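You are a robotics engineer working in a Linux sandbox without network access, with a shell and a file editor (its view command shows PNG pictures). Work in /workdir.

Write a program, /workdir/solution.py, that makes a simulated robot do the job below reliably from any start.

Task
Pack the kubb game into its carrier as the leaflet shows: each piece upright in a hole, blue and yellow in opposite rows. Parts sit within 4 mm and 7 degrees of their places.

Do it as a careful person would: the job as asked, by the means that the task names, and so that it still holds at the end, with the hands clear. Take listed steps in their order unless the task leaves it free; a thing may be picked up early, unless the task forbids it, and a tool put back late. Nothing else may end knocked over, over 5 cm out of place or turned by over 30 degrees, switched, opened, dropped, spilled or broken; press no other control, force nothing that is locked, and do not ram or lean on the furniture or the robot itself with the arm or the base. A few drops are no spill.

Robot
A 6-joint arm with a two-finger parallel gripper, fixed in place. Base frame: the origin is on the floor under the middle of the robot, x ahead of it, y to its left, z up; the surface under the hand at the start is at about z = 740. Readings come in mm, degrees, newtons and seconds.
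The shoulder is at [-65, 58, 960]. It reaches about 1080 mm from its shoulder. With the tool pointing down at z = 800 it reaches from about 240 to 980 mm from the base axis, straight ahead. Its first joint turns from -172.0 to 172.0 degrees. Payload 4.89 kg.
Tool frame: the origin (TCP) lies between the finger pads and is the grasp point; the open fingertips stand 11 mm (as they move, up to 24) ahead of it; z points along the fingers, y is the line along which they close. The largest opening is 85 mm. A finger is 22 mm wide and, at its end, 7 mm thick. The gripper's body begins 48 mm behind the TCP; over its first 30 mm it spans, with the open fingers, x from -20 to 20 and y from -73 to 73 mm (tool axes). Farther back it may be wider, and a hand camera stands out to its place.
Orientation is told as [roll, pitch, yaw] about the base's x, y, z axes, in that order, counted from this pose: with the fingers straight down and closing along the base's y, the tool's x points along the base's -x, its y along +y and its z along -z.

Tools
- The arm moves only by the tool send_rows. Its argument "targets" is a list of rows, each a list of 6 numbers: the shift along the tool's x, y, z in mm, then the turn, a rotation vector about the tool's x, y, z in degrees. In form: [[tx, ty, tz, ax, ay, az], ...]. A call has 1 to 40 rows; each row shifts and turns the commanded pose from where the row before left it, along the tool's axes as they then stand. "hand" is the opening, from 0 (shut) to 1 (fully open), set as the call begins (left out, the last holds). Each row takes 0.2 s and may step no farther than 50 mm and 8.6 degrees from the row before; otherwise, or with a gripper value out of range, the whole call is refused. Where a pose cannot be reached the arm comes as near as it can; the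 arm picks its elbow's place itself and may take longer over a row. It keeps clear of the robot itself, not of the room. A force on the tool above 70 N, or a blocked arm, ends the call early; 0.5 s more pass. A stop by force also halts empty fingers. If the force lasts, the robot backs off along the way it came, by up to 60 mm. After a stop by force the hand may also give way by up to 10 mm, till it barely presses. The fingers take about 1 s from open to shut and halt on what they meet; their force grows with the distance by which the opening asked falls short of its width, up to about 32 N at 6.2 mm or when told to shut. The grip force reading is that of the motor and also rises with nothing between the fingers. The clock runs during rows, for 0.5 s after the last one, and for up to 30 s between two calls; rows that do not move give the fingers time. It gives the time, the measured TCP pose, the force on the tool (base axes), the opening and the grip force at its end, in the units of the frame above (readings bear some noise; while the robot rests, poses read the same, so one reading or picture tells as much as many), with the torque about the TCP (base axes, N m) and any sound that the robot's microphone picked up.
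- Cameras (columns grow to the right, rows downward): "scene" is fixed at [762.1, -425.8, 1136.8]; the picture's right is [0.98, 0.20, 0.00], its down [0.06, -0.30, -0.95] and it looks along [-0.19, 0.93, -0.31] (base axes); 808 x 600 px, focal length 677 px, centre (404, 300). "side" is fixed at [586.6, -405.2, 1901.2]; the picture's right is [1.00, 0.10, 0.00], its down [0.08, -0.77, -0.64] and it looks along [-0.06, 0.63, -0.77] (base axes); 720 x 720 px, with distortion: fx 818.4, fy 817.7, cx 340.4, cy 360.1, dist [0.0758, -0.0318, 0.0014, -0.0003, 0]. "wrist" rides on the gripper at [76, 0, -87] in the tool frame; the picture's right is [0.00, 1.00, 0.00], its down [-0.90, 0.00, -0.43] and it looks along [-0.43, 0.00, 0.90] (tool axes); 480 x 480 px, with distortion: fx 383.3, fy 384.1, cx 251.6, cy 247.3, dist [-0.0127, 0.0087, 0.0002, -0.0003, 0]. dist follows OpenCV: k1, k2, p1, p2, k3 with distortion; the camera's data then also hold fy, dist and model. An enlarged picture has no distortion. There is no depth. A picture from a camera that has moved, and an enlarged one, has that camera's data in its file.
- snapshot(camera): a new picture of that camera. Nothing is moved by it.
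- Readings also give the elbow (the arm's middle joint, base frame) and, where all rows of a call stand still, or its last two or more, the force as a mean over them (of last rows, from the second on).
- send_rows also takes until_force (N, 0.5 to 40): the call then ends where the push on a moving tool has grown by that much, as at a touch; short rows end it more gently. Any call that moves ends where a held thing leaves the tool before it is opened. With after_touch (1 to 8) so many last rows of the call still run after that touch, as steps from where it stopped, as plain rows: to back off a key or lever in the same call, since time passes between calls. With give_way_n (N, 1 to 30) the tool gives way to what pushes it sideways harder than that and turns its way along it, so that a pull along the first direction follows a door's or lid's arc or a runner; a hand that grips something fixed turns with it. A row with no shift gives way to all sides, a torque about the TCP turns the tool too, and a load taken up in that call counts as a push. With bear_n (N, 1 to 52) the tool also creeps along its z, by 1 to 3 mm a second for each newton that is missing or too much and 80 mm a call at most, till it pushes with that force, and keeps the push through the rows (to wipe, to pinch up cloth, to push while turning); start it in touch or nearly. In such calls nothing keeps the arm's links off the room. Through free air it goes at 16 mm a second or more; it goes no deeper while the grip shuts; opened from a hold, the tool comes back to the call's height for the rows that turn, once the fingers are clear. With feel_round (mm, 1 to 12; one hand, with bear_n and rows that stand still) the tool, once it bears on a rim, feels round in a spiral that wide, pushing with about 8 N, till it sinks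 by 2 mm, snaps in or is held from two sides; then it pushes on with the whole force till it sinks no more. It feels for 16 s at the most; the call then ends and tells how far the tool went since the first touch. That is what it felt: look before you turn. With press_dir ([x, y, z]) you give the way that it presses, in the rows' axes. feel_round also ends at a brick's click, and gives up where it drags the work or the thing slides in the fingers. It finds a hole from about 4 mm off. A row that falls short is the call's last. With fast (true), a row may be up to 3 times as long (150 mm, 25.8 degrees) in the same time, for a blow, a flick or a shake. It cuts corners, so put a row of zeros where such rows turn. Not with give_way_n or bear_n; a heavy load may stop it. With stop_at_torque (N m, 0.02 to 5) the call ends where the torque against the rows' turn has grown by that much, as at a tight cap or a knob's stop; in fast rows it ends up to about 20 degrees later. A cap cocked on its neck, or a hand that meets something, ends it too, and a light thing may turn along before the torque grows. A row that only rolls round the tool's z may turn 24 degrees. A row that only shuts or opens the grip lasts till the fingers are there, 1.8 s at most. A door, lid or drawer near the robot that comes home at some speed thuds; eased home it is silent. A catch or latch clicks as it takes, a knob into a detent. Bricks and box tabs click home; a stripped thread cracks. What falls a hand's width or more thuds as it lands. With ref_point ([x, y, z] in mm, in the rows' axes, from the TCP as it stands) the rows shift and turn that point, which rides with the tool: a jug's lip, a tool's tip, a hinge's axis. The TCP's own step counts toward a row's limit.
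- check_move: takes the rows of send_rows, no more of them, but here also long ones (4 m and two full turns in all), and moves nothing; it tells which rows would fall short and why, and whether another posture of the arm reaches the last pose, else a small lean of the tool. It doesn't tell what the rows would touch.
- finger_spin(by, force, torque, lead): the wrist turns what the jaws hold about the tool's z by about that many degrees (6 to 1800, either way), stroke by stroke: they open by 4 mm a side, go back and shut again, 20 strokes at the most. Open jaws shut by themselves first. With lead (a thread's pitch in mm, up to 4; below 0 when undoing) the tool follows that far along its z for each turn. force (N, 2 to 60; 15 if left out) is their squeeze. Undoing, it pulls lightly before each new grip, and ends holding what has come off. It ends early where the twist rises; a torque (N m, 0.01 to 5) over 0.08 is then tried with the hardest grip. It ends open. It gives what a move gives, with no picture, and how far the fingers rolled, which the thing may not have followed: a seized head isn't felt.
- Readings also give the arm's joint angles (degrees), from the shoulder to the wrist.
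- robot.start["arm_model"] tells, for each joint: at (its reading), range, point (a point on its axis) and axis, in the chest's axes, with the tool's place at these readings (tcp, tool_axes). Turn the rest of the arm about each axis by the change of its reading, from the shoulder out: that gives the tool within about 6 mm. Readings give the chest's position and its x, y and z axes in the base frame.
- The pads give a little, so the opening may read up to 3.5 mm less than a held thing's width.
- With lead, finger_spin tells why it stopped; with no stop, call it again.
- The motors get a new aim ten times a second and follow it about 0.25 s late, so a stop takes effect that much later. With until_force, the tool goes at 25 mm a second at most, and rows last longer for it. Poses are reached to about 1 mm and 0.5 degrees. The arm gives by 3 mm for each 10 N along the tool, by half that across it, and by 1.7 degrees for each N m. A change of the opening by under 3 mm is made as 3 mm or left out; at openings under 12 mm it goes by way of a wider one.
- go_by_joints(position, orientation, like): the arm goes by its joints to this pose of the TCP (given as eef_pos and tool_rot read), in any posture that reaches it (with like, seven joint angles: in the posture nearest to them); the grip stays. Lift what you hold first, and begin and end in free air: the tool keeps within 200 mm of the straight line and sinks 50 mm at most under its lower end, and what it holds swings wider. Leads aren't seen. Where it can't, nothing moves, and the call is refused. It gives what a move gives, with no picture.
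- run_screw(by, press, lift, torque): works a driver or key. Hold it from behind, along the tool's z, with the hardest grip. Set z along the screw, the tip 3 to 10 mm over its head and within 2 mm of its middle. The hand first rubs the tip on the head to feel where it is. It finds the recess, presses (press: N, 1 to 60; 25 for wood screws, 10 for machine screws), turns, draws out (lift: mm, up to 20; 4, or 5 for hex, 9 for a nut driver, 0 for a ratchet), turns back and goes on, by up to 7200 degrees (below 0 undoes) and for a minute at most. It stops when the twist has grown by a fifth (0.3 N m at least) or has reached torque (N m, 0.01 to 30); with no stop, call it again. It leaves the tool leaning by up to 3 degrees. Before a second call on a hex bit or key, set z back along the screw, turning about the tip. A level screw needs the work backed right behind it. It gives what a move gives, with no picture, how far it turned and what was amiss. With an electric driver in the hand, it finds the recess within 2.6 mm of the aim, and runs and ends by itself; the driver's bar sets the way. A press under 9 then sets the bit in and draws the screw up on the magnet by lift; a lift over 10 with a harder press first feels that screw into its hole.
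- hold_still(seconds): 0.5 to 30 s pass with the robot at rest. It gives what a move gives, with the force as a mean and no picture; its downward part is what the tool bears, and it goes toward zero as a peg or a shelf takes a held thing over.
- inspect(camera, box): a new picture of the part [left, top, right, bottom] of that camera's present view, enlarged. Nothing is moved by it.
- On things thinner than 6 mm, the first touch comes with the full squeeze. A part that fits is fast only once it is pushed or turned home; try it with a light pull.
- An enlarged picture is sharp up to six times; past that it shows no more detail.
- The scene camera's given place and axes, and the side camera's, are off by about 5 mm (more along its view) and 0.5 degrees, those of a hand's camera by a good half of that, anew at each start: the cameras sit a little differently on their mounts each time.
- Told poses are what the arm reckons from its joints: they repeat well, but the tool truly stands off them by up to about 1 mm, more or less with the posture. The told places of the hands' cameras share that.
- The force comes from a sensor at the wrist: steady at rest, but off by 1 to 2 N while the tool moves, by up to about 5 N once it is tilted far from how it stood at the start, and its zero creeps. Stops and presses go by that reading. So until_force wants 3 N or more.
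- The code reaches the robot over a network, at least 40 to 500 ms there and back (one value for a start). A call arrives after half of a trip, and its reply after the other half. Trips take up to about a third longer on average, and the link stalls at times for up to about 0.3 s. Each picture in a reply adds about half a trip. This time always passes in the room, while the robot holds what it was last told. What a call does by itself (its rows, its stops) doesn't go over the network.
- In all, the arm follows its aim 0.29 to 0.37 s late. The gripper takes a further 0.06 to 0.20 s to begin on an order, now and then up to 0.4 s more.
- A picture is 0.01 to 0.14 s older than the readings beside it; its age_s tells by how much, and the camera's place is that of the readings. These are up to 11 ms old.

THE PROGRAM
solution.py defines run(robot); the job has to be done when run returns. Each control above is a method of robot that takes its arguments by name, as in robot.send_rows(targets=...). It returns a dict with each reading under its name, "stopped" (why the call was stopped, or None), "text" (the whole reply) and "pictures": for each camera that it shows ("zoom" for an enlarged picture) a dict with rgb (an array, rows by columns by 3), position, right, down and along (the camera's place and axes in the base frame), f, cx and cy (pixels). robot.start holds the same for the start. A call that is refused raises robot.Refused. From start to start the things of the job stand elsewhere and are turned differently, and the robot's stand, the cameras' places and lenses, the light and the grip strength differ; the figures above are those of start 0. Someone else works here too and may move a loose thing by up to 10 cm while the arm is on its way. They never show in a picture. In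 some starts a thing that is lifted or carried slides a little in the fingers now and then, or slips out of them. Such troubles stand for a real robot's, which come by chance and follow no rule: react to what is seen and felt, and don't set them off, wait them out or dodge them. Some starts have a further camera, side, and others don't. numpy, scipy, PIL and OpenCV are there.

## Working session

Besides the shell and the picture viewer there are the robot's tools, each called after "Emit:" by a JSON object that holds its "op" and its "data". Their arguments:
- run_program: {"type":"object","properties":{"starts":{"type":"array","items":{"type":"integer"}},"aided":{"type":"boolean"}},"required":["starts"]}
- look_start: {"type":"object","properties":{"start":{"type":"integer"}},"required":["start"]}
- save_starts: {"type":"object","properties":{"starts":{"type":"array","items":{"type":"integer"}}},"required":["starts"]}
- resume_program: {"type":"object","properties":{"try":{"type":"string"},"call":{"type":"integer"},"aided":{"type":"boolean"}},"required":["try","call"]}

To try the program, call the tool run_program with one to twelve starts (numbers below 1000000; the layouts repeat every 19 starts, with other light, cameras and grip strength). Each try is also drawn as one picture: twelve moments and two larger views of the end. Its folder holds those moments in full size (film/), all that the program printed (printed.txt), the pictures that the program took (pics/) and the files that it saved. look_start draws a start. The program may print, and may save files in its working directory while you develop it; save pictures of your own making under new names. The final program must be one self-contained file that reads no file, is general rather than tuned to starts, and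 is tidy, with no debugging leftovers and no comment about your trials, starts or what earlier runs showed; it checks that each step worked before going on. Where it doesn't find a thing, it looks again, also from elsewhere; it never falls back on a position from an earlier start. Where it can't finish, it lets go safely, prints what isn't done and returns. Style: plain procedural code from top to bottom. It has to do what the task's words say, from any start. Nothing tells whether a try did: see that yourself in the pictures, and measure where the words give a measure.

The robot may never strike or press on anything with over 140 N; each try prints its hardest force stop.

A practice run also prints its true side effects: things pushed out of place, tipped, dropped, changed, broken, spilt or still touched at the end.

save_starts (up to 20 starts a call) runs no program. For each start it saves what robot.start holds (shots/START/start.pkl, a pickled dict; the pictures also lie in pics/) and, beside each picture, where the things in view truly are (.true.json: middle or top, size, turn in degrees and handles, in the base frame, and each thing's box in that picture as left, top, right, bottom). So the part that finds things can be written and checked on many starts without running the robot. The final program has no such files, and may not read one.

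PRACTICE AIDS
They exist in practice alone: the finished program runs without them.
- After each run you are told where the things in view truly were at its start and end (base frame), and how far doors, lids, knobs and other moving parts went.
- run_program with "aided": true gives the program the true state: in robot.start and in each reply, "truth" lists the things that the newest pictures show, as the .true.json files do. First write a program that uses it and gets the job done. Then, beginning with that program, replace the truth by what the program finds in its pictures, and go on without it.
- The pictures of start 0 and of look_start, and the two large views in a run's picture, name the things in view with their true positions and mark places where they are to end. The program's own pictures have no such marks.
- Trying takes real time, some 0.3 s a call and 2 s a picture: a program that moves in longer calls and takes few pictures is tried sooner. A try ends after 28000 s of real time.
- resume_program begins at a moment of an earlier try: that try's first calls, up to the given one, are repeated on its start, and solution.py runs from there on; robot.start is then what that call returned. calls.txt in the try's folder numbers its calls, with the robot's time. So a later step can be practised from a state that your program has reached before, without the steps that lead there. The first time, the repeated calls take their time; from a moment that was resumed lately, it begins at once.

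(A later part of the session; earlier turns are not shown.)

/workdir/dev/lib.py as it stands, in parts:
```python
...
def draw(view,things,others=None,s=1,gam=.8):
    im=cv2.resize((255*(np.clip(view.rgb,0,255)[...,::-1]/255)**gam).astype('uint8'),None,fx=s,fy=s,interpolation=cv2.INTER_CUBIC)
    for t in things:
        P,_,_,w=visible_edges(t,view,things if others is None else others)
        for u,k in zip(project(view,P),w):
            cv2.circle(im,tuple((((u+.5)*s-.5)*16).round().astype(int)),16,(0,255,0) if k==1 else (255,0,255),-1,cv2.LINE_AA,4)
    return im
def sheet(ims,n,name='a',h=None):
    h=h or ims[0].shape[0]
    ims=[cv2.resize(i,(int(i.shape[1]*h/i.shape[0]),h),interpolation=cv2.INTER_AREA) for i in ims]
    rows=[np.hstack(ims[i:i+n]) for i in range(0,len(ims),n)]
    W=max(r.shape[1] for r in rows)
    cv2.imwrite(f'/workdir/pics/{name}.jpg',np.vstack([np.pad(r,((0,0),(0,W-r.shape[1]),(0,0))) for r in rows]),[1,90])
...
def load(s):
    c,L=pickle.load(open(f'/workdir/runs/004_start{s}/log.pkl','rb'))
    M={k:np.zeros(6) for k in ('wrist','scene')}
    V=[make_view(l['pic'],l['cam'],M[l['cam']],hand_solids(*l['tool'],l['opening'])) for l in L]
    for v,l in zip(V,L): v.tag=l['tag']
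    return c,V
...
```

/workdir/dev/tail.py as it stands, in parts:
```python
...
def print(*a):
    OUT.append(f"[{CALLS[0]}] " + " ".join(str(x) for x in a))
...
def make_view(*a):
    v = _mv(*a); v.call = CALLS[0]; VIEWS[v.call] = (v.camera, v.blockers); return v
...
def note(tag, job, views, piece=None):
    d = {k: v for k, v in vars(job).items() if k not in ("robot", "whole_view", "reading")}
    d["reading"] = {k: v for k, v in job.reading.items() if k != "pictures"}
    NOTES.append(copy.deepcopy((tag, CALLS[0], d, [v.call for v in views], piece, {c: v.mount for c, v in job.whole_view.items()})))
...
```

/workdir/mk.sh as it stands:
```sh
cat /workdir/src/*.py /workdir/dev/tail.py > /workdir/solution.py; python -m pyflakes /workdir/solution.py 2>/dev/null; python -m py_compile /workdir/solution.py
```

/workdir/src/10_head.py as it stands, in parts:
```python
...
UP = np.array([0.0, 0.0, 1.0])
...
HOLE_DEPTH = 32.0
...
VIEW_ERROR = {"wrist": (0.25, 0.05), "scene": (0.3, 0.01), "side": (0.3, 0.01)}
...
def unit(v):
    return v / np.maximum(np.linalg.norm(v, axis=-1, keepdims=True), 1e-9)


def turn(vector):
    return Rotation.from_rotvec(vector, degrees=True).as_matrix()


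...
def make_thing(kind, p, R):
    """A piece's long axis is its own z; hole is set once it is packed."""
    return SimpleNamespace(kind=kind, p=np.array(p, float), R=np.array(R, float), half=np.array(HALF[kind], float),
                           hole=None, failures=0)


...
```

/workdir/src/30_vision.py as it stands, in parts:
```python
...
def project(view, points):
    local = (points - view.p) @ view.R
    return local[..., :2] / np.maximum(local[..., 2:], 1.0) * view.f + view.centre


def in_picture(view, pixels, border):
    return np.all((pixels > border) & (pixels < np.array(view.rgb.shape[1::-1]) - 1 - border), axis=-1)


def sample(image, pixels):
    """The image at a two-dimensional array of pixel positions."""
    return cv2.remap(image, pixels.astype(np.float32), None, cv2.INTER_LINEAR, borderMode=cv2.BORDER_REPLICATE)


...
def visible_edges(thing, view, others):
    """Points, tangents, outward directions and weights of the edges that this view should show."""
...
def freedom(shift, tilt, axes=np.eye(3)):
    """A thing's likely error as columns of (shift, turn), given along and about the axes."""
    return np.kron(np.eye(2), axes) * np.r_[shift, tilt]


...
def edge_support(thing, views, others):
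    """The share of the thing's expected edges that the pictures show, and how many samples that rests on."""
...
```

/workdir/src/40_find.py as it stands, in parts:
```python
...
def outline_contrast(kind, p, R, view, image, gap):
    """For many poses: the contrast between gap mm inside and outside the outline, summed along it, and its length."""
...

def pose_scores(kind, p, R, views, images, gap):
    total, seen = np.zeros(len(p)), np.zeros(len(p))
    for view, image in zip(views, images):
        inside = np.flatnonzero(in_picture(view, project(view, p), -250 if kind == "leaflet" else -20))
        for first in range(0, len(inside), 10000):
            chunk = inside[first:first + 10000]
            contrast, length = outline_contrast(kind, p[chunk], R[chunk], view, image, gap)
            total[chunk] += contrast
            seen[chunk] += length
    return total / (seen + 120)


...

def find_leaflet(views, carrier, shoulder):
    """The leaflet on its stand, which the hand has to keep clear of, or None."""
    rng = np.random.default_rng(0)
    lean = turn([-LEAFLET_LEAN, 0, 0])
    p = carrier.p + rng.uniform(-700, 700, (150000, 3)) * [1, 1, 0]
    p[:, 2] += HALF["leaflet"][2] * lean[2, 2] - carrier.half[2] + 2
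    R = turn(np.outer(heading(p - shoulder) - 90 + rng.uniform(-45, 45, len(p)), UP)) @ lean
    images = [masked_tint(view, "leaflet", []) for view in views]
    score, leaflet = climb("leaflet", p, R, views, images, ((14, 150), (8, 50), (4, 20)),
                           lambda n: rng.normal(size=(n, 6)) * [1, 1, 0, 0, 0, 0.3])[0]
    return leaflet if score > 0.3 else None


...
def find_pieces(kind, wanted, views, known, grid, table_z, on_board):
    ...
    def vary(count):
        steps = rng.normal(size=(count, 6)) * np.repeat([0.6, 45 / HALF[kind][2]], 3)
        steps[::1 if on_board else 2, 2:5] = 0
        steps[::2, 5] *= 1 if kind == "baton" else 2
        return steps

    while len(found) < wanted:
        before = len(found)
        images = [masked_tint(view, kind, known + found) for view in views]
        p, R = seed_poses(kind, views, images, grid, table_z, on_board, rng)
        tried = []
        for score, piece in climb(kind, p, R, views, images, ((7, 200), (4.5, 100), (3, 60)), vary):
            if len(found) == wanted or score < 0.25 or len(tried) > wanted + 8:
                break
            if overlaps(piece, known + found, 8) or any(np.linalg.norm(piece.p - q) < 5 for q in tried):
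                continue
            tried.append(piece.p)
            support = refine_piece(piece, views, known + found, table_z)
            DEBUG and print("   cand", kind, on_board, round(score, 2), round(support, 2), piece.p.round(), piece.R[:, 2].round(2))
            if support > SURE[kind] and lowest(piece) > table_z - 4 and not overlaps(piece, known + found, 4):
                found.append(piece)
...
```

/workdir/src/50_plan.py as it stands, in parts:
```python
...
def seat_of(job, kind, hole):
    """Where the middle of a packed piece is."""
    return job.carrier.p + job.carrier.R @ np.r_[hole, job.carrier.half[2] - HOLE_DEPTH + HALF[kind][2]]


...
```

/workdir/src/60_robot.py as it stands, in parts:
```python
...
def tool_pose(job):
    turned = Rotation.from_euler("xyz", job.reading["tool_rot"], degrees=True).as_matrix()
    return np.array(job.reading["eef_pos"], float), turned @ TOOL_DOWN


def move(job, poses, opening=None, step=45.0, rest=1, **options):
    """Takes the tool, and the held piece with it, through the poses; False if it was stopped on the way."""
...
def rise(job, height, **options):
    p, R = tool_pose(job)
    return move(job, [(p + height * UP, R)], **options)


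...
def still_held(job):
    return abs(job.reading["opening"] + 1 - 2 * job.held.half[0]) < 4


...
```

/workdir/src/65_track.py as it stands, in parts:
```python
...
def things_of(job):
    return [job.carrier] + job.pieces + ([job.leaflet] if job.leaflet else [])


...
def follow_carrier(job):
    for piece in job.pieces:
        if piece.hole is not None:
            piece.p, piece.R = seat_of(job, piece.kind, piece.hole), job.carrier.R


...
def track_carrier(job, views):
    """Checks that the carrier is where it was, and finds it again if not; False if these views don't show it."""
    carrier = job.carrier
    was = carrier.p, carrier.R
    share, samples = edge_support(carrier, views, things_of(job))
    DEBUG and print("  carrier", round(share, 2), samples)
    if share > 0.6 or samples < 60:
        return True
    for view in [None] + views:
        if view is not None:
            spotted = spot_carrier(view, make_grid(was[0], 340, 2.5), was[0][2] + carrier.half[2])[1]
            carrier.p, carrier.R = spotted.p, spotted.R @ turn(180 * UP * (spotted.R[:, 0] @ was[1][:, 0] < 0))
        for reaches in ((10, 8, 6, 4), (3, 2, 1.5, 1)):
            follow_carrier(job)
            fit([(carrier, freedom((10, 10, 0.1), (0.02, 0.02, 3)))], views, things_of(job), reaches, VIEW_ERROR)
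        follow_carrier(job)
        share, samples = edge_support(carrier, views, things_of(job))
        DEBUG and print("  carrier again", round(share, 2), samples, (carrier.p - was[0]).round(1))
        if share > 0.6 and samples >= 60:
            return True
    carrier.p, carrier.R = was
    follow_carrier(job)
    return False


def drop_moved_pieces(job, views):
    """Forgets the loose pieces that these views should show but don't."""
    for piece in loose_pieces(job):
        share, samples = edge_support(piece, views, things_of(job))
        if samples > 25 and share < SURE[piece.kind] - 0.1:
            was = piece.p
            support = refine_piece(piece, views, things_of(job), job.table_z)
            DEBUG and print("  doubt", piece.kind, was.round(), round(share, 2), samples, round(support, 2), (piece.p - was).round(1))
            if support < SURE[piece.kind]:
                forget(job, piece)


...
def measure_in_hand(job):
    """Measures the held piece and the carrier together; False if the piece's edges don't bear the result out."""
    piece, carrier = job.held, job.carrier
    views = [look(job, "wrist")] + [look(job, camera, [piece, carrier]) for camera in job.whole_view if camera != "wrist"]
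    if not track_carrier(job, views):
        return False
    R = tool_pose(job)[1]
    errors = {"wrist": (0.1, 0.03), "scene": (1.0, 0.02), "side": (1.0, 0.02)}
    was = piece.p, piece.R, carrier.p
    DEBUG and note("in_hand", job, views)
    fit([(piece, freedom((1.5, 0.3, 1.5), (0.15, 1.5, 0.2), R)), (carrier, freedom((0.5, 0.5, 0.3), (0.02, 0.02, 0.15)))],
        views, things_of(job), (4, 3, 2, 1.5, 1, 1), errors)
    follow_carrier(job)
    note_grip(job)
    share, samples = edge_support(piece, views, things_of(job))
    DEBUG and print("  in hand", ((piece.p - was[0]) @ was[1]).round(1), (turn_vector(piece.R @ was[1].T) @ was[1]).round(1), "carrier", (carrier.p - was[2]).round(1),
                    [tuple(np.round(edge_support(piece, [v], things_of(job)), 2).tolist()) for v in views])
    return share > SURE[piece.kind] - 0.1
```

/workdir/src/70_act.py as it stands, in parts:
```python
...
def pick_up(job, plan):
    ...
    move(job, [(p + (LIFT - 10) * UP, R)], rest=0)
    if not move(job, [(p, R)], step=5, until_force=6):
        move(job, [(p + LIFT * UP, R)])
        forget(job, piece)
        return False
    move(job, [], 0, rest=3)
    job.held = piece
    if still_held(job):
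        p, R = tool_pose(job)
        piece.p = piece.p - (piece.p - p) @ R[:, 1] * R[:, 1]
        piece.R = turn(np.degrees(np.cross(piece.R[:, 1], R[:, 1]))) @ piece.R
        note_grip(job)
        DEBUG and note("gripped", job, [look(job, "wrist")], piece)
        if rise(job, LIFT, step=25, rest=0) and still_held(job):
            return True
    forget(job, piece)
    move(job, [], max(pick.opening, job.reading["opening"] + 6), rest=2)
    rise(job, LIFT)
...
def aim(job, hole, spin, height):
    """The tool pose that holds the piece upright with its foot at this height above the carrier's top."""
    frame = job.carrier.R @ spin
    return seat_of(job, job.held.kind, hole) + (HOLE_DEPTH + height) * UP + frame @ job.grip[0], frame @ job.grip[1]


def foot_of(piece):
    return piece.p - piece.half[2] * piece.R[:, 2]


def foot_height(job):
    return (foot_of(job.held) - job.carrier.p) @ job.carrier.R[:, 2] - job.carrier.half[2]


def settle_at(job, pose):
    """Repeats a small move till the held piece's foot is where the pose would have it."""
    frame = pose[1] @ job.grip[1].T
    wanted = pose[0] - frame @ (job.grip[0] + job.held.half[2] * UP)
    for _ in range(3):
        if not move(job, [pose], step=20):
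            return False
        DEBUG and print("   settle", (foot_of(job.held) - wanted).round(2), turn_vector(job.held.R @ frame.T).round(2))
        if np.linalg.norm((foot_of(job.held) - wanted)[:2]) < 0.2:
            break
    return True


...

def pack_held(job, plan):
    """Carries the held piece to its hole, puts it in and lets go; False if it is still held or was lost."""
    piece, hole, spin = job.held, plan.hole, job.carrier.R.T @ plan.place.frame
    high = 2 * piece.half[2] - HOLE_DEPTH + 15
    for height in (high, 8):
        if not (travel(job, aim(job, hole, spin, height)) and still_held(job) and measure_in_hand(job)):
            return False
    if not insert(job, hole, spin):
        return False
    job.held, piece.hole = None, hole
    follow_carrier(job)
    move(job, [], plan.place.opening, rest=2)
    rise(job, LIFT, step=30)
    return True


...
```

```bash
cd /workdir && cat > dev/qb.py <<'EOF'
exec(open('/workdir/dev/lib.py').read())
import re
def an(P):
    P=np.unique(P,axis=0); print(len(P))
    ks=np.arange(.3,2.6,.001)
    S=np.abs(np.exp(2j*np.pi*np.outer(ks,P[:,2])).mean(1)); print(' z',ks[S.argmax()],S.max().round(2))
    best=[]
    for a in np.arange(0,180,.05):
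        u=P[:,:2]@[np.cos(np.radians(a)),np.sin(np.radians(a))]
        k=ks[::20] if len(P)<100 else np.array([1.])
        S=np.abs(np.exp(2j*np.pi*np.outer(k,u)).mean(1)); best.append((S.max().round(2),round(a,2),k[S.argmax()].round(2)))
    print(' xy',[tuple(map(float,b)) for b in sorted(best)[::-1][:60:10]])
p,r,L=pickle.load(open(sorted(glob.glob('runs/*/q.pkl'))[-1],'rb'))
an(np.array([l[2] for l in L]))
for s in (0,1):
    an(np.array([json.loads(x) for x in re.findall(r'eef_pos: (.*)',open(f'runs/005_start{s}/texts.txt').read())]))
print(p);print(np.array([l[2] for l in L[-24:]]).T)
EOF
python dev/qb.py
```

```text
38
 z 1.0360000000000007 0.57
 xy [(0.63, 168.15, 1.04), (0.59, 168.35, 1.04), (0.58, 3.6, 0.8), (0.57, 168.55, 0.4), (0.57, 1.25, 0.98), (0.56, 169.05, 0.38)]
126
 z 0.314 0.41
 xy [(0.33, 8.05, 1.0), (0.26, 11.95, 1.0), (0.25, 3.35, 1.0), (0.24, 17.8, 1.0), (0.23, 118.0, 1.0), (0.23, 9.8, 1.0)]
203
 z 0.4010000000000001 0.25
 xy [(0.24, 156.45, 1.0), (0.21, 167.2, 1.0), (0.21, 38.35, 1.0), (0.2, 60.8, 1.0), (0.19, 54.05, 1.0), (0.18, 161.9, 1.0)]
[191.9, 602.5, 1054.9]
[[ 193.   193.   183.   188.4  182.6  182.2  181.8  180.7  185.8  184.8  187.2  195.   199.2  191.8  192.9  197.6  200.9  203.9  209.   202.6  199.6  196.9  196.5
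   190. ]
 [ 599.8  603.9  600.9  596.3  597.3  595.2  602.6  601.3  603.5  598.   591.   595.2  601.1  604.9  607.6  616.2  620.2  628.2  626.5  630.5  630.9  627.9  630.4
   632.4]
 [1087.5 1088.5 1088.4 1092.4 1087.3 1093.8 1087.5 1089.9 1082.4 1081.7 1085.8 1085.  1084.7 1085.6 1081.9 1090.8 1080.9 1085.  1078.7 1076.1 1068.4 1077.8 1083.7
  1087.6]]
```

```bash
cd /workdir && python - <<'EOF'
s=open('src/40_find.py').read()
a=s.index('def pose_scores'); b=s.index('def find_leaflet')
s=s[:a]+'''def tint_scores(kind, views, images, p, R, gap):
    """For many poses: how well the thing's tint fills its outline."""
    total, seen = np.zeros(len(p)), np.zeros(len(p))
    for view, image in zip(views, images):
        inside = np.flatnonzero(in_picture(view, project(view, p), -250 if kind == "leaflet" else -20))
        for first in range(0, len(inside), 10000):
            chunk = inside[first:first + 10000]
            contrast, length = outline_contrast(kind, p[chunk], R[chunk], view, image, gap)
            total[chunk] += contrast
            seen[chunk] += length
    return total / (seen + 120)


def edge_field(view):
    """The picture's edges, each pixel as the cosine and sine of twice the edge's angle."""
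    rgb = np.clip(100 * np.log(view.rgb / 25 + 1), 0, 255)
    dx, dy = (cv2.Sobel(rgb, cv2.CV_32F, *order) for order in ((1, 0), (0, 1)))
    doubled = unit(np.dstack([np.sum(dy * dy - dx * dx, axis=2), np.sum(-2 * dx * dy, axis=2)]))
    return doubled * (cv2.Canny(rgb.astype(np.uint8), 12, 28, L2gradient=True) > 0)[..., None]


def edge_scores(models, p, R, gap):
    """For many poses: how well the thing's edges run along those of the pictures, give or take gap mm."""
    scores = np.zeros(len(p))
    for view, field, ends, weights in models:
        blur = 0.6 * gap * view.f / np.linalg.norm(p[0] - view.p)
        field = cv2.GaussianBlur(field, (0, 0), blur) * np.float32(2.5 * blur)
        for first in range(0, len(p), 4000):
            chunk = slice(first, first + 4000)
            pixels, ahead = (project(view, p[chunk, None] + end @ R[chunk].transpose(0, 2, 1)) for end in ends)
            x, y = np.moveaxis(unit(ahead - pixels), -1, 0)
            found = sample(field, pixels)
            scores[chunk] += np.clip(found[..., 0] * (x * x - y * y) + found[..., 1] * 2 * x * y, 0, 0.9) @ weights
    return scores


def climb(score, p, R, stages, vary):
    """Improves the best poses of different places by random steps; a stage is (gap, how many go on)."""
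    for gap, count in stages:
        order = np.argsort(-score(p, R, gap))
        cells = np.c_[p[order] // (3 * gap), np.abs(R[order, 2, 2]) // 0.34]
        keep = order[np.sort(np.unique(cells, axis=0, return_index=True)[1])[:count]]
        p, R = p[keep], R[keep]
        for _ in range(3):
            steps = vary(24 * len(p)) * gap
            steps[::24] = 0
            p, R = np.repeat(p, 24, axis=0) + steps[:, :3], turn(steps[:, 3:]) @ np.repeat(R, 24, axis=0)
            scores = score(p, R, gap)
            best = scores.reshape(-1, 24).argmax(axis=1) + np.arange(0, len(p), 24)
            p, R, scores = p[best], R[best], scores[best]
    return [(scores[i], p[i], R[i]) for i in np.argsort(-scores)]


def seek_nearby(thing, views, others, pivot, spread):
    """Finds a thing that may have shifted, and turned about pivot, by up to spread (given like a freedom)."""
    rng = np.random.default_rng(0)
    models = []
    for view in views:
        points, tangents, _, weights = visible_edges(thing, view, others)
        some = slice(None, None, len(points) // 100 + 1)
        if len(points):
            ends = [(end[some] - thing.p) @ thing.R for end in (points, points + tangents)]
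            models.append((view, edge_field(view), ends, weights[some]))
    moves = rng.uniform(-1, 1, (30000 if thing.kind == "carrier" else 5000, 6)) @ spread.T
    turns = turn(moves[:, 3:])
    free = unit(spread.T).T * np.repeat([0.6, 40 / thing.half.max()], 3)
    found = climb(functools.partial(edge_scores, models), pivot + turns @ (thing.p - pivot) + moves[:, :3],
                  turns @ thing.R, ((4, 40), (2, 15), (1, 6)), lambda count: rng.normal(size=(count, 6)) @ free.T)
    trials = []
    for _, thing.p, thing.R in [(0, thing.p, thing.R)] + found[:4]:
        fit([(thing, 3 * free)], views, others, (2.5, 1.5, 1), VIEW_ERROR)
        share, samples = edge_support(thing, views, others)
        trials.append((share * samples / (samples + 10), thing.p, thing.R))
    _, thing.p, thing.R = max(trials, key=lambda trial: trial[0])


'''+s[b:]
s=s.replace('''    score, leaflet = climb("leaflet", p, R, views, images, ((14, 150), (8, 50), (4, 20)),
                           lambda n: rng.normal(size=(n, 6)) * [1, 1, 0, 0, 0, 0.3])[0]
    return leaflet if score > 0.3 else None''','''    score, p, R = climb(functools.partial(tint_scores, "leaflet", views, images), p, R, ((14, 150), (8, 50), (4, 20)),
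                        lambda count: rng.normal(size=(count, 6)) * [1, 1, 0, 0, 0, 0.3])[0]
    return make_thing("leaflet", p, R) if score > 0.3 else None''')
s=s.replace('''        for score, piece in climb(kind, p, R, views, images, ((7, 200), (4.5, 100), (3, 60)), vary):
''','''        stages = (7, 200), (4.5, 100), (3, 60)
        for score, *pose in climb(functools.partial(tint_scores, kind, views, images), p, R, stages, vary):
            piece = make_thing(kind, *pose)
''')
open('src/40_find.py','w').write(s)

s=open('src/65_track.py').read()
a=s.index('    for view in [None] + views:'); b=s.index('    carrier.p, carrier.R = was\n')
s=s[:a]+'''    seek_nearby(carrier, views, things_of(job), carrier.p, freedom((130, 130, 0), (0, 0, 40)))
    follow_carrier(job)
    fit([(carrier, freedom((3, 3, 0.1), (0.02, 0.02, 2)))], views, things_of(job), (4, 3, 2, 1.5, 1), VIEW_ERROR)
    follow_carrier(job)
    share, samples = edge_support(carrier, views, things_of(job))
    DEBUG and print("  carrier again", round(share, 2), samples, (carrier.p - was[0]).round(1))
    if share > 0.65 and samples >= 60:
        return True
'''+s[b:]
s=s.replace('''    DEBUG and print("  carrier", round(share, 2), samples)
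    if share > 0.6 or samples < 60:''','''    DEBUG and share < .85 and print("  carrier", round(share, 2), samples)
    if share > 0.65 or samples < 60:''')
s=s.replace('''    R = tool_pose(job)[1]
    errors''','''    p, R = tool_pose(job)
    errors''')
s=s.replace('''    DEBUG and note("in_hand", job, views)
''','''    DEBUG and note("in_hand", job, views)
    seek_nearby(piece, views, things_of(job), p + 8 * R[:, 2], freedom((22, 0, 22), (0, 25, 0), R))
''')
s=s.replace("views, things_of(job), (4, 3, 2, 1.5, 1, 1), errors)","views, things_of(job), (2, 1.5, 1, 1), errors)")
open('src/65_track.py','w').write(s)

s=open('src/70_act.py').read()
a=s.index('def settle_at'); b=s.index('def pack_held')
s=s[:a]+'''def shift(job, by, **options):
    p, R = tool_pose(job)
    return move(job, [(p + by, R)], **options)


def insert(job, hole, spin):
    """Lowers the held piece into the hole by touch, trying a little aside when it meets the rim."""
    move(job, [aim(job, hole, spin, 6)], step=20)
    nudges = [np.zeros(3)] * 3
    if hole in (job.holes[job.held.kind][0], job.holes["baton"][3]):
        nudges = [d * job.held.R[:, 1 * (job.held.kind == "blue")] for d in (1.2, 1.8, 2.5, 3.5)] + nudges
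    for attempt, nudge in enumerate(nudges):
        wanted = seat_of(job, job.held.kind, hole) + (HOLE_DEPTH + 3 - job.held.half[2]) * UP
        for _ in range(3):
            shift(job, wanted + nudge - foot_of(job.held))
            if np.linalg.norm((wanted + nudge - foot_of(job.held))[:2]) < 0.5:
                break
        if not still_held(job):
            return False
        free = job.reading
        off = ((foot_of(job.held) - wanted) @ job.held.R).round(1)
        ok = rise(job, -8, step=1.2, rest=2, until_force=4)
        if not ok:
            rise(job, -2, rest=3)
        force = np.subtract(job.reading["mean force"], free["mean force"] if "mean force" in free else free["contact_force"])
        torque = 1000 * np.subtract(job.reading["torque"], free["torque"]) - np.cross(foot_of(job.held) - tool_pose(job)[0], force)
        touch = np.cross(UP, torque) / max(force[2], 1.0)
        print("   try", off, "entered" if ok else "RIM", ((foot_of(job.held) - wanted) @ job.held.R).round(1), "F", (force @ job.held.R).round(1), "at", (touch @ job.held.R).round(1) * (not ok))
        if ok and not nudge.any():
            rise(job, 3 - HOLE_DEPTH - foot_height(job), step=4, rest=0, until_force=12)
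            rise(job, -3 - HOLE_DEPTH - foot_height(job), step=1, rest=0, until_force=4)
            DEBUG and print("   bottom", foot_height(job).round(1), np.subtract(job.reading["contact_force"], free["contact_force"]).round(1))
            if foot_height(job) < 3 - HOLE_DEPTH:
                return True
        rise(job, 7 - foot_height(job), step=10)
        if not (still_held(job) and measure_in_hand(job)):
            return False
        move(job, [aim(job, hole, spin, 6)], step=20)
    return False


'''+s[b:]
s=s.replace('''    was = piece.p
    support''','''    was = piece.p
    if piece.kind == "baton":
        seek_nearby(piece, views, things_of(job), piece.p, freedom((0, 0, 40), (0, 0, 0), piece.R))
    support''')
open('src/70_act.py','w').write(s)
EOF
cat >> dev/lib.py <<'EOF'
def load_run(d):
    N,VI=pickle.load(open(f'/workdir/runs/{d}/notes.pkl','rb'))
    def view(call,mounts):
        cam,bl=VI[call]; f=f'/workdir/runs/{d}/pics/{call+1:03d}_zoom'
        pic=json.load(open(f+'.json')); pic['rgb']=cv2.imread(f+'.png')[...,::-1]
        return make_view(pic,cam,mounts[cam],bl)
    return N,view
EOF
cat > dev/t11.py <<'EOF'
exec(open('/workdir/dev/lib.py').read())
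DEBUG=True; note=lambda *a:0
N,view=load_run(sys.argv[1]); sel=list(map(int,sys.argv[2:])); ims=[]
for tag,call,d,vs,pc,M in N:
    if tag!='in_hand' or (sel and call not in sel): continue
    job=SimpleNamespace(**d); V=[view(c,M) for c in vs]; job.whole_view={v.camera:v for v in V}
    look=lambda job,cam,things=None:job.whole_view[cam]
    t=time.time(); print(call,end=''); measure_in_hand(job)
    if sel: ims+=[draw(v,[job.held,job.carrier],things_of(job)) for v in V]
print(time.time()-t)
if ims: sheet(ims,len(V))
EOF
ls runs/005_start1/pics | grep png | sed -n '20,26p' | xargs; OMP_NUM_THREADS=1 python dev/t11.py 005_start1 95 226; sh mk.sh
```

```text
039_zoom.png 040_zoom.png 043_zoom.png 044_zoom.png 049_zoom.png 053_zoom.png 054_zoom.pngTraceback (most recent call last):
  File "/workdir/dev/t11.py", line 6, in <module>
    job=SimpleNamespace(**d); V=[view(c,M) for c in vs]; job.whole_view={v.camera:v for v in V}
                                 ~~~~^^^^^
  File "<string>", line 57, in view
FileNotFoundError: [Errno 2] No such file or directory: '/workdir/runs/005_start1/pics/094_zoom.json'
```

View /workdir/pics/a.jpg

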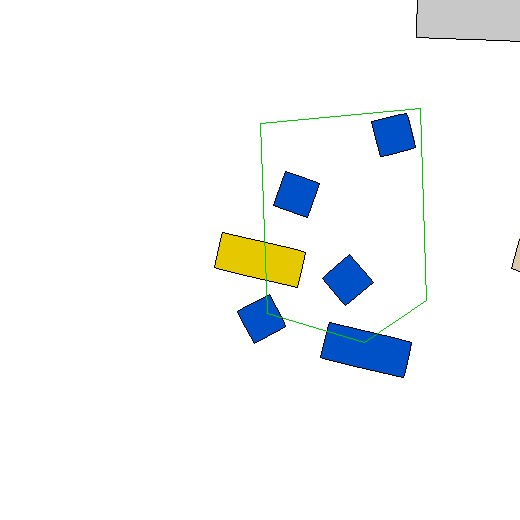

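```bash
cd /workdir && python - <<'EOF'
s=open('dev/lib.py').read()
s=s.replace("    def view(call,mounts):","    F=dict(zip(sorted(c for c in VI if c),sorted(glob.glob(f'/workdir/runs/{d}/pics/*_zoom.png'),key=lambda f:int(f.split('/')[-1].split('_')[0]))))\n    def view(call,mounts):").replace("f=f'/workdir/runs/{d}/pics/{call+1:03d}_zoom'","f=F[call][:-4]")
open('dev/lib.py','w').write(s)
EOF
ls runs/005_start1/pics | grep -c zoom.png; grep -c inspect runs/005_start1/calls.txt; OMP_NUM_THREADS=1 python dev/t11.py 005_start1 95 226
```

```text
97
97
95  in hand [-0.2  0.   0.2] [-0. -0.  0.] carrier [-0.1 -0.1  0.2] [(0.97, 57.0), (0.96, 50.2), (0.97, 71.6)]
226  in hand [-0.1  0.3 -6.1] [-0.1 -0.2 -0.1] carrier [-0.1 -0.  -0.1] [(0.94, 71.7), (1.0, 73.6), (0.9, 54.3)]
0.8354268074035645
```

View /workdir/pics/a.jpg

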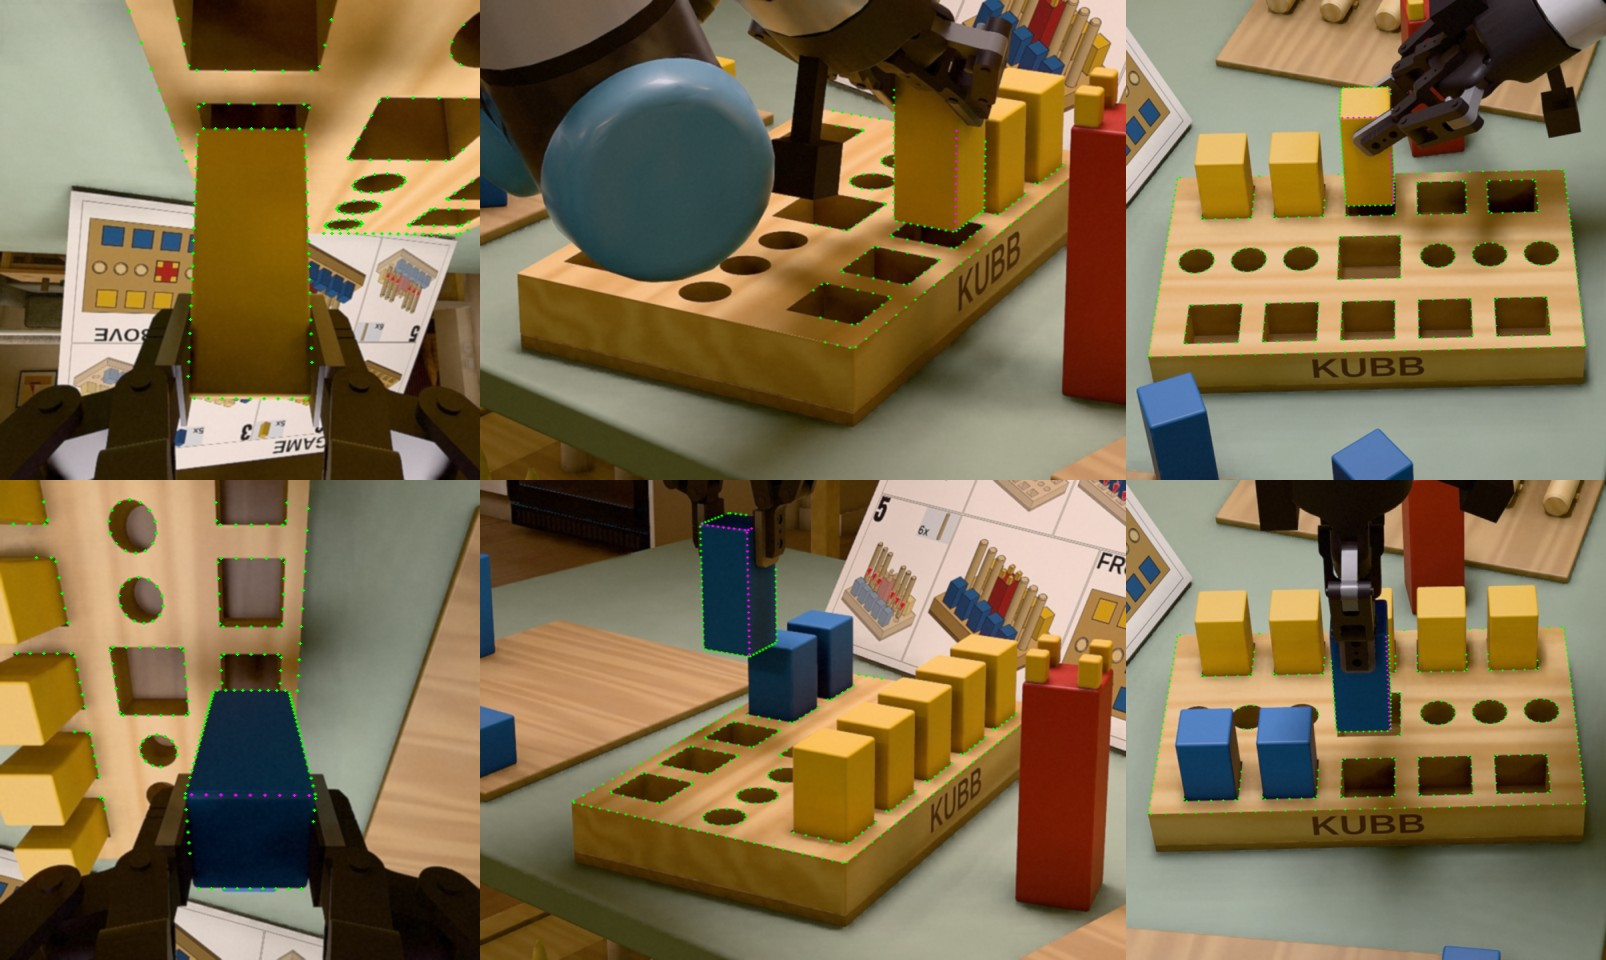

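Emit:
{"op": "run_program", "data": {"starts": [1,2,4], "aided": true}}

```text
start 1: the program ran to its end; ended at 1069 s after 620 calls; force stops 0; side effects: none; picture: runs/007_start1/film.png
truly, at the start (base frame, mm): kubb carrier middle [543.0, 465.0, 760.0], turned -122.0 degrees; kubb block middle [290.0, 552.0, 766.0], turned -80.0 degrees; kubb block middle [265.0, 791.0, 790.0], turned 143.0 degrees; kubb block middle [454.0, 661.0, 790.0], turned -101.0 degrees; kubb block middle [159.0, 651.0, 790.0], turned 151.0 degrees; kubb block middle [344.0, 583.0, 790.0], turned -175.0 degrees; kubb block middle [320.0, 779.0, 790.0], turned -37.0 degrees; kubb block middle [456.0, 747.0, 766.0], turned -80.0 degrees; kubb block middle [237.0, 681.0, 766.0], turned -80.0 degrees; kubb block middle [373.0, 650.0, 766.0], turned -80.0 degrees; kubb block middle [361.0, 828.0, 790.0], turned -25.0 degrees; throwing baton middle [747.0, 120.0, 760.0], turned -140.0 degrees; throwing baton middle [787.0, 154.0, 760.0], turned -140.0 degrees; throwing baton middle [827.0, 187.0, 760.0], turned -140.0 degrees; throwing baton middle [867.0, 221.0, 760.0], turned -140.0 degrees; throwing baton middle [906.0, 254.0, 760.0], turned -140.0 degrees
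truly, at the end (base frame, mm): kubb carrier middle [543.0, 465.0, 760.0], turned -122.0 degrees; kubb block middle [431.0, 408.0, 790.0], turned 58.0 degrees; kubb block middle [460.0, 454.0, 790.0], turned 148.0 degrees; kubb block middle [489.0, 500.0, 790.0], turned -122.0 degrees; kubb block middle [547.0, 591.0, 790.0], turned 58.0 degrees; kubb block middle [518.0, 546.0, 790.0], turned 147.0 degrees; kubb block middle [626.0, 477.0, 790.0], turned -122.0 degrees; kubb block middle [568.0, 386.0, 790.0], turned 57.0 degrees; kubb block middle [539.0, 340.0, 790.0], turned 57.0 degrees; kubb block middle [598.0, 431.0, 790.0], turned 58.0 degrees; kubb block middle [655.0, 523.0, 790.0], turned -122.0 degrees; throwing baton middle [610.0, 572.0, 828.0], turned 12.0 degrees; throwing baton middle [590.0, 540.0, 828.0], turned 27.0 degrees; throwing baton middle [517.0, 423.0, 828.0], turned 42.0 degrees; throwing baton middle [496.0, 391.0, 828.0], turned 28.0 degrees; throwing baton middle [476.0, 359.0, 828.0], turned 27.0 degrees
calls 620 cpu 81 [618]    bottom -31.4 [ 0.2 -0.2  0.6]

start 2: the program ran to its end; ended at 977 s after 620 calls; force stops 0; side effects: none; picture: runs/007_start2/film.png
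truly, at the start (base frame, mm): kubb carrier middle [414.0, 548.0, 760.0], turned -42.0 degrees; kubb block middle [106.0, 595.0, 766.0], turned -13.0 degrees; kubb block middle [75.0, 800.0, 790.0], turned -175.0 degrees; kubb block middle [245.0, 728.0, 790.0], turned -52.0 degrees; kubb block middle [-19.0, 683.0, 790.0], turned 42.0 degrees; kubb block middle [153.0, 639.0, 790.0], turned -46.0 degrees; kubb block middle [196.0, 781.0, 790.0], turned -111.0 degrees; kubb block middle [291.0, 772.0, 766.0], turned -13.0 degrees; kubb block middle [67.0, 728.0, 766.0], turned -13.0 degrees; kubb block middle [199.0, 683.0, 766.0], turned -13.0 degrees; kubb block middle [169.0, 868.0, 790.0], turned -155.0 degrees; throwing baton middle [526.0, 152.0, 760.0], turned -141.0 degrees; throwing baton middle [567.0, 184.0, 760.0], turned -141.0 degrees; throwing baton middle [607.0, 216.0, 760.0], turned -141.0 degrees; throwing baton middle [648.0, 249.0, 760.0], turned -141.0 degrees; throwing baton middle [689.0, 281.0, 760.0], turned -141.0 degrees
truly, at the end (base frame, mm): 
calls 620 cpu 79 [618]    bottom -31.7 [ 0.1 -0.5  0.3]

start 4: the program ran to its end; ended at 869 s after 616 calls; force stops 0; side effects: none; picture: runs/007_start4/film.png
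truly, at the start (base frame, mm): kubb carrier middle [475.0, 459.0, 760.0], turned -52.0 degrees; kubb block middle [173.0, 530.0, 766.0], turned 61.0 degrees; kubb block middle [175.0, 709.0, 790.0], turned -54.0 degrees; kubb block middle [218.0, 567.0, 790.0], turned 149.0 degrees; kubb block middle [52.0, 614.0, 790.0], turned 58.0 degrees; kubb block middle [354.0, 626.0, 790.0], turned 178.0 degrees; kubb block middle [183.0, 786.0, 790.0], turned 137.0 degrees; kubb block middle [354.0, 711.0, 766.0], turned 61.0 degrees; kubb block middle [130.0, 663.0, 766.0], turned 61.0 degrees; kubb block middle [263.0, 621.0, 766.0], turned 61.0 degrees; kubb block middle [239.0, 747.0, 790.0], turned 90.0 degrees; throwing baton middle [599.0, 79.0, 760.0], turned -133.0 degrees; throwing baton middle [635.0, 116.0, 760.0], turned -133.0 degrees; throwing baton middle [671.0, 154.0, 760.0], turned -133.0 degrees; throwing baton middle [707.0, 192.0, 760.0], turned -133.0 degrees; throwing baton middle [742.0, 229.0, 760.0], turned -133.0 degrees
truly, at the end (base frame, mm): kubb carrier middle [475.0, 459.0, 760.0], turned -52.0 degrees; kubb block middle [491.0, 334.0, 790.0], turned 128.0 degrees; kubb block middle [458.0, 377.0, 790.0], turned -142.0 degrees; kubb block middle [357.0, 505.0, 790.0], turned 128.0 degrees; kubb block middle [390.0, 463.0, 790.0], turned 128.0 degrees; kubb block middle [425.0, 420.0, 790.0], turned 38.0 degrees; kubb block middle [459.0, 583.0, 790.0], turned 38.0 degrees; kubb block middle [526.0, 498.0, 790.0], turned 128.0 degrees; kubb block middle [559.0, 455.0, 790.0], turned 128.0 degrees; kubb block middle [591.0, 412.0, 790.0], turned -52.0 degrees; kubb block middle [492.0, 541.0, 790.0], turned -142.0 degrees; throwing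 baton middle [397.0, 559.0, 828.0], turned 22.0 degrees; throwing baton middle [421.0, 528.0, 828.0], turned 158.0 degrees; throwing baton middle [444.0, 497.0, 828.0], turned 127.0 degrees; throwing baton middle [505.0, 419.0, 828.0], turned 157.0 degrees; throwing baton middle [529.0, 389.0, 828.0], turned 157.0 degrees
calls 616 cpu 81 [614]    bottom -31.8 [0.  0.6 1.4]
```

```bash
cd /workdir && grep -v -e cand -e '  close' runs/007_start2/log.txt | sed 's/-0\. /0 /g; s/ 0\. / 0 /g; s/  */ /g' | grep -v 'in hand' | cut -c1-150 | head -90
```

```text
[31] survey [0, 0, 0, 0] 739.3156227981568
[31] yellow [169. 868. 790.] (108, -64) (-10, 10) 1 1 55.1
[52] try [ 0.9 -0.2 0.6] RIM [ 0.5 -0.1 -6.7] F [-0.2 -0.4 0.6] at [ 10.8 124.7 0 ]
[60] try [ 1.9 -0.2 -0.6] RIM [ 0.9 -0.1 -5. ] F [-1.4 -0.1 4.4] at [ 3.7 14. 0 ]
[70] try [ 1.6 -0.1 0.3] RIM [ 1.1 -0.4 -4.8] F [-1.8 -0.6 4.2] at [33.5 17.4 0.1]
[78] try [ 3.9 0 -0.2] RIM [ 3.8 0.1 -3. ] F [-0.9 -0.1 5.1] at [14.7 -3.1 0 ]
[86] try [-0.3 -0.3 -0.1] entered [ 0.2 0.1 -7.2] F [-0.2 0.1 0.3] at [ 0 0 0.]
[88] bottom -32.0 [0.2 0.2 1.3]
[90] yellow [196. 781. 790.] (54, -64) (0, 10) 1 2 151.0
[111] try [0.6 0.1 0 ] entered [ 0.4 0 -7.7] F [-0.1 0.1 0.5] at [ 0 0 0.]
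[113] bottom -31.4 [ 0 -0.2 1.3]
[115] yellow [199. 683. 765.] (0, -64) (-45, 10) 4 3 189.6
[134] try [0.4 0.2 0 ] entered [ 0.5 0.2 -7.9] F [-0.3 -0.1 -0.1] at [ 0 0 -0.]
[136] bottom -31.4 [-0.2 -0.3 0.9]
[138] yellow [291. 772. 765.] (-54, -64) (-52, 10) 5 5 230.6
[157] try [-0.2 -0.1 -0.2] entered [ 0.1 -0.1 -7.9] F [-0.3 -0.1 0 ] at [0. 0 0.]
[159] bottom -32.2 [ 0 -0.2 1.1]
[161] blue [ 75. 800. 790.] None 0 1 3 269.1
[173] yellow [ 67. 728. 765.] (-108, -64) (-52, 10) 2 12 292.2
[192] try [-0.1 -0.2 -0.1] entered [-0.2 0 -7.7] F [-0.3 -0.5 0.1] at [0. 0 0.]
[194] bottom -31.6 [ 0.3 -0.8 0.7]
[196] blue [152. 639. 790.] (108, 64) (0, 10) 1 1 328.7
[218] try [0.5 1.5 0.1] RIM [ 0.5 1.2 -6.2] F [ 0.3 -0.2 0.5] at [-62.1 -10.1 0.3]
[228] try [-0.4 1.4 0.1] RIM [ 0.1 0.9 -7.1] F [-0.2 0 -0.1] at [ 30.6 -53.4 0.1]
[238] try [-0.8 2. -0.3] RIM [-0.3 1. -4.6] F [ 0.3 -0.9 3.3] at [-20.1 17.3 0 ]
[248] try [-0.4 2.4 1.6] RIM [0.2 2.4 1.5] F [ 1.7 -0.4 -4.6] at [ 170. -107.8 -1. ]
[255] try [0.1 0.3 0.1] entered [ 0.1 0.5 -8.1] F [ 0.1 -0.4 -0.1] at [0 0 0.]
[257] bottom -31.9 [ 0 -0.1 1.1]
[259] blue [148. 758. 790.] (54, 64) (0, 10) 1 2 410.2
[278] try [-0.1 -0.4 -0.2] entered [ 0.1 -0.7 -7.5] F [-0.1 0.2 -0.2] at [0. 0 0.]
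[280] bottom -31.6 [0.5 0.5 0.4]
[282] blue [245. 728. 790.] (0, 64) (0, 10) 1 2 444.7
[303] try [-0.6 -0.4 0.8] entered [-0.4 -0.3 -7.3] F [-0.2 0.2 0 ] at [ 0 0 -0.]
[305] bottom -31.5 [0. 0 0.8]
[307] blue [-19. 683. 790.] (-54, 64) (0, 10) 1 2 484.2
[328] try [-0.5 0.4 0.3] entered [-0.9 -0.4 -8.1] F [-0.7 0.1 0.6] at [ 0 0 0.]
[330] bottom -31.6 [-0.1 0.2 1.9]
[332] blue [106. 594. 766.] (-108, 64) (-45, 10) 2 3 523.1
[351] try [ 0.4 0 -0.1] entered [ 0.5 -0.2 -8.2] F [0. 0.3 0.2] at [0 0 -0.]
[353] bottom -31.8 [0.3 0.3 1.1]
[355] king [612. 397. 815.] (0, 0) (0, 10) 1 1 562.1
[358] doubt baton [565. 183. 751.] 0.29 83.0 0.87 [0.7 1.6 7.9]
[374] try [ 1. 0.3 0 ] entered [ 0.8 0.4 -7.1] F [-0.6 0 0.4] at [ 0 0 0.]
[382] try [1.8 0 0.3] RIM [ 1.1 -0.2 -4.7] F [-2.1 0.3 4.5] at [39.9 -5.9 0 ]
[391] try [ 2.3 0.4 -0.5] RIM [ 1.6 0.7 -4.2] F [-2.1 0.6 5.2] at [ 13.6 -31.4 0 ]
[400] try [ 3.5 -0.3 0.1] RIM [ 3.6 -0.5 -3. ] F [-0.7 -0.1 5.7] at [12.5 -2.3 0 ]
[407] try [-0.1 0 -0.4] entered [-0.1 0.1 -8.2] F [-0.5 -0.1 0.2] at [ 0 0 -0.]
[409] bottom -31.6 [ 0.2 -0.6 2.1]
[411] baton [566. 184. 759.] (126, 0) (-45, 9) 3 2 636.9
[432] try [1.4 0.6 0.6] entered [ 1. 0.4 -7.8] F [-0.4 0.2 0.1] at [ 0 0 -0.]
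[440] try [1.9 0.1 0.2] RIM [ 1.6 0.1 -7. ] F [-0.3 0 -0.4] at [116.8 -12.6 0 ]
[448] try [ 2.3 0 -0.2] RIM [ 1.9 -0.1 -4.7] F [-1.4 -0.1 4.1] at [20.2 5.1 0.1]
[458] try [ 3.6 -0.6 -0.1] RIM [ 4.1 -0.4 -2.9] F [-0.5 0.1 4.7] at [ 7.4 -18.8 0 ]
[466] try [-0.2 -0.2 0.3] entered [ 0 -0.2 -7.7] F [0 -0.1 0.5] at [0 0 0.]
[468] bottom -31.7 [0.3 0.2 1.7]
[470] baton [524. 150. 752.] (88, 0) (-37, 9) 3 3 718.9
[473] doubt baton [524. 150. 752.] 0.27 82.7 0.8 [1.1 2.4 7.8]
[489] try [-0.2 0.1 0.1] entered [ 0 0.1 -7.3] F [-0.4 0.2 0 ] at [ 0 0 0.]
[491] bottom -31.7 [0. 0.7 1. ]
[493] baton [607. 216. 759.] (50, 0) (-30, 1) 4 5 760.8
[514] try [ 0.5 0.3 -0.4] entered [ 0.6 0.4 -8.8] F [0.2 0.1 0.3] at [0 0 -0.]
[516] bottom -31.5 [-0.2 -0.2 0.9]
[518] baton [648. 248. 760.] (-50, 0) (-45, 9) 3 4 807.3
[537] try [1.2 0.1 0.2] entered [ 1.1 0.2 -7.8] F [ 0.5 -0.1 -0.3] at [0 0 -0.]
[544] try [ 1.9 -0.2 -0.4] entered [ 1.2 -0.4 -8.4] F [0.2 0.6 0 ] at [0 0 -0.]
[551] try [ 2.3 -0.1 -0.2] entered [ 1.5 0.2 -8.3] F [-0.6 0 0.1] at [ 0 0 -0.]
[559] try [ 3.7 0.2 -0.1] RIM [ 3.7 0.2 -2.9] F [-0.3 0.3 5.3] at [16.6 2.2 0 ]
[567] try [-0.1 -0.3 -0.2] entered [ 0 -0.4 -8. ] F [ 0.2 -0.2 0.3] at [0 0 0.]
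[569] bottom -31.9 [-0.7 0.3 1.5]
[571] baton [689. 281. 759.] (-88, 0) (-45, 9) 3 3 885.6
[591] try [0 -0.4 -0.4] entered [-0.5 -0.7 -8.6] F [0.9 0.9 0.4] at [0 0 0.]
[593] bottom -31.9 [ 0.2 -0.1 0.8]
[595] baton [730. 313. 759.] (-126, 0) (-45, 9) 2 3 930.7
[616] try [-0.1 -0.7 -0.5] entered [-0.2 -0.7 -8.2] F [-0.4 -0.4 0 ] at [ 0 0 -0.]
[618] bottom -31.7 [ 0.1 -0.5 0.3]
```

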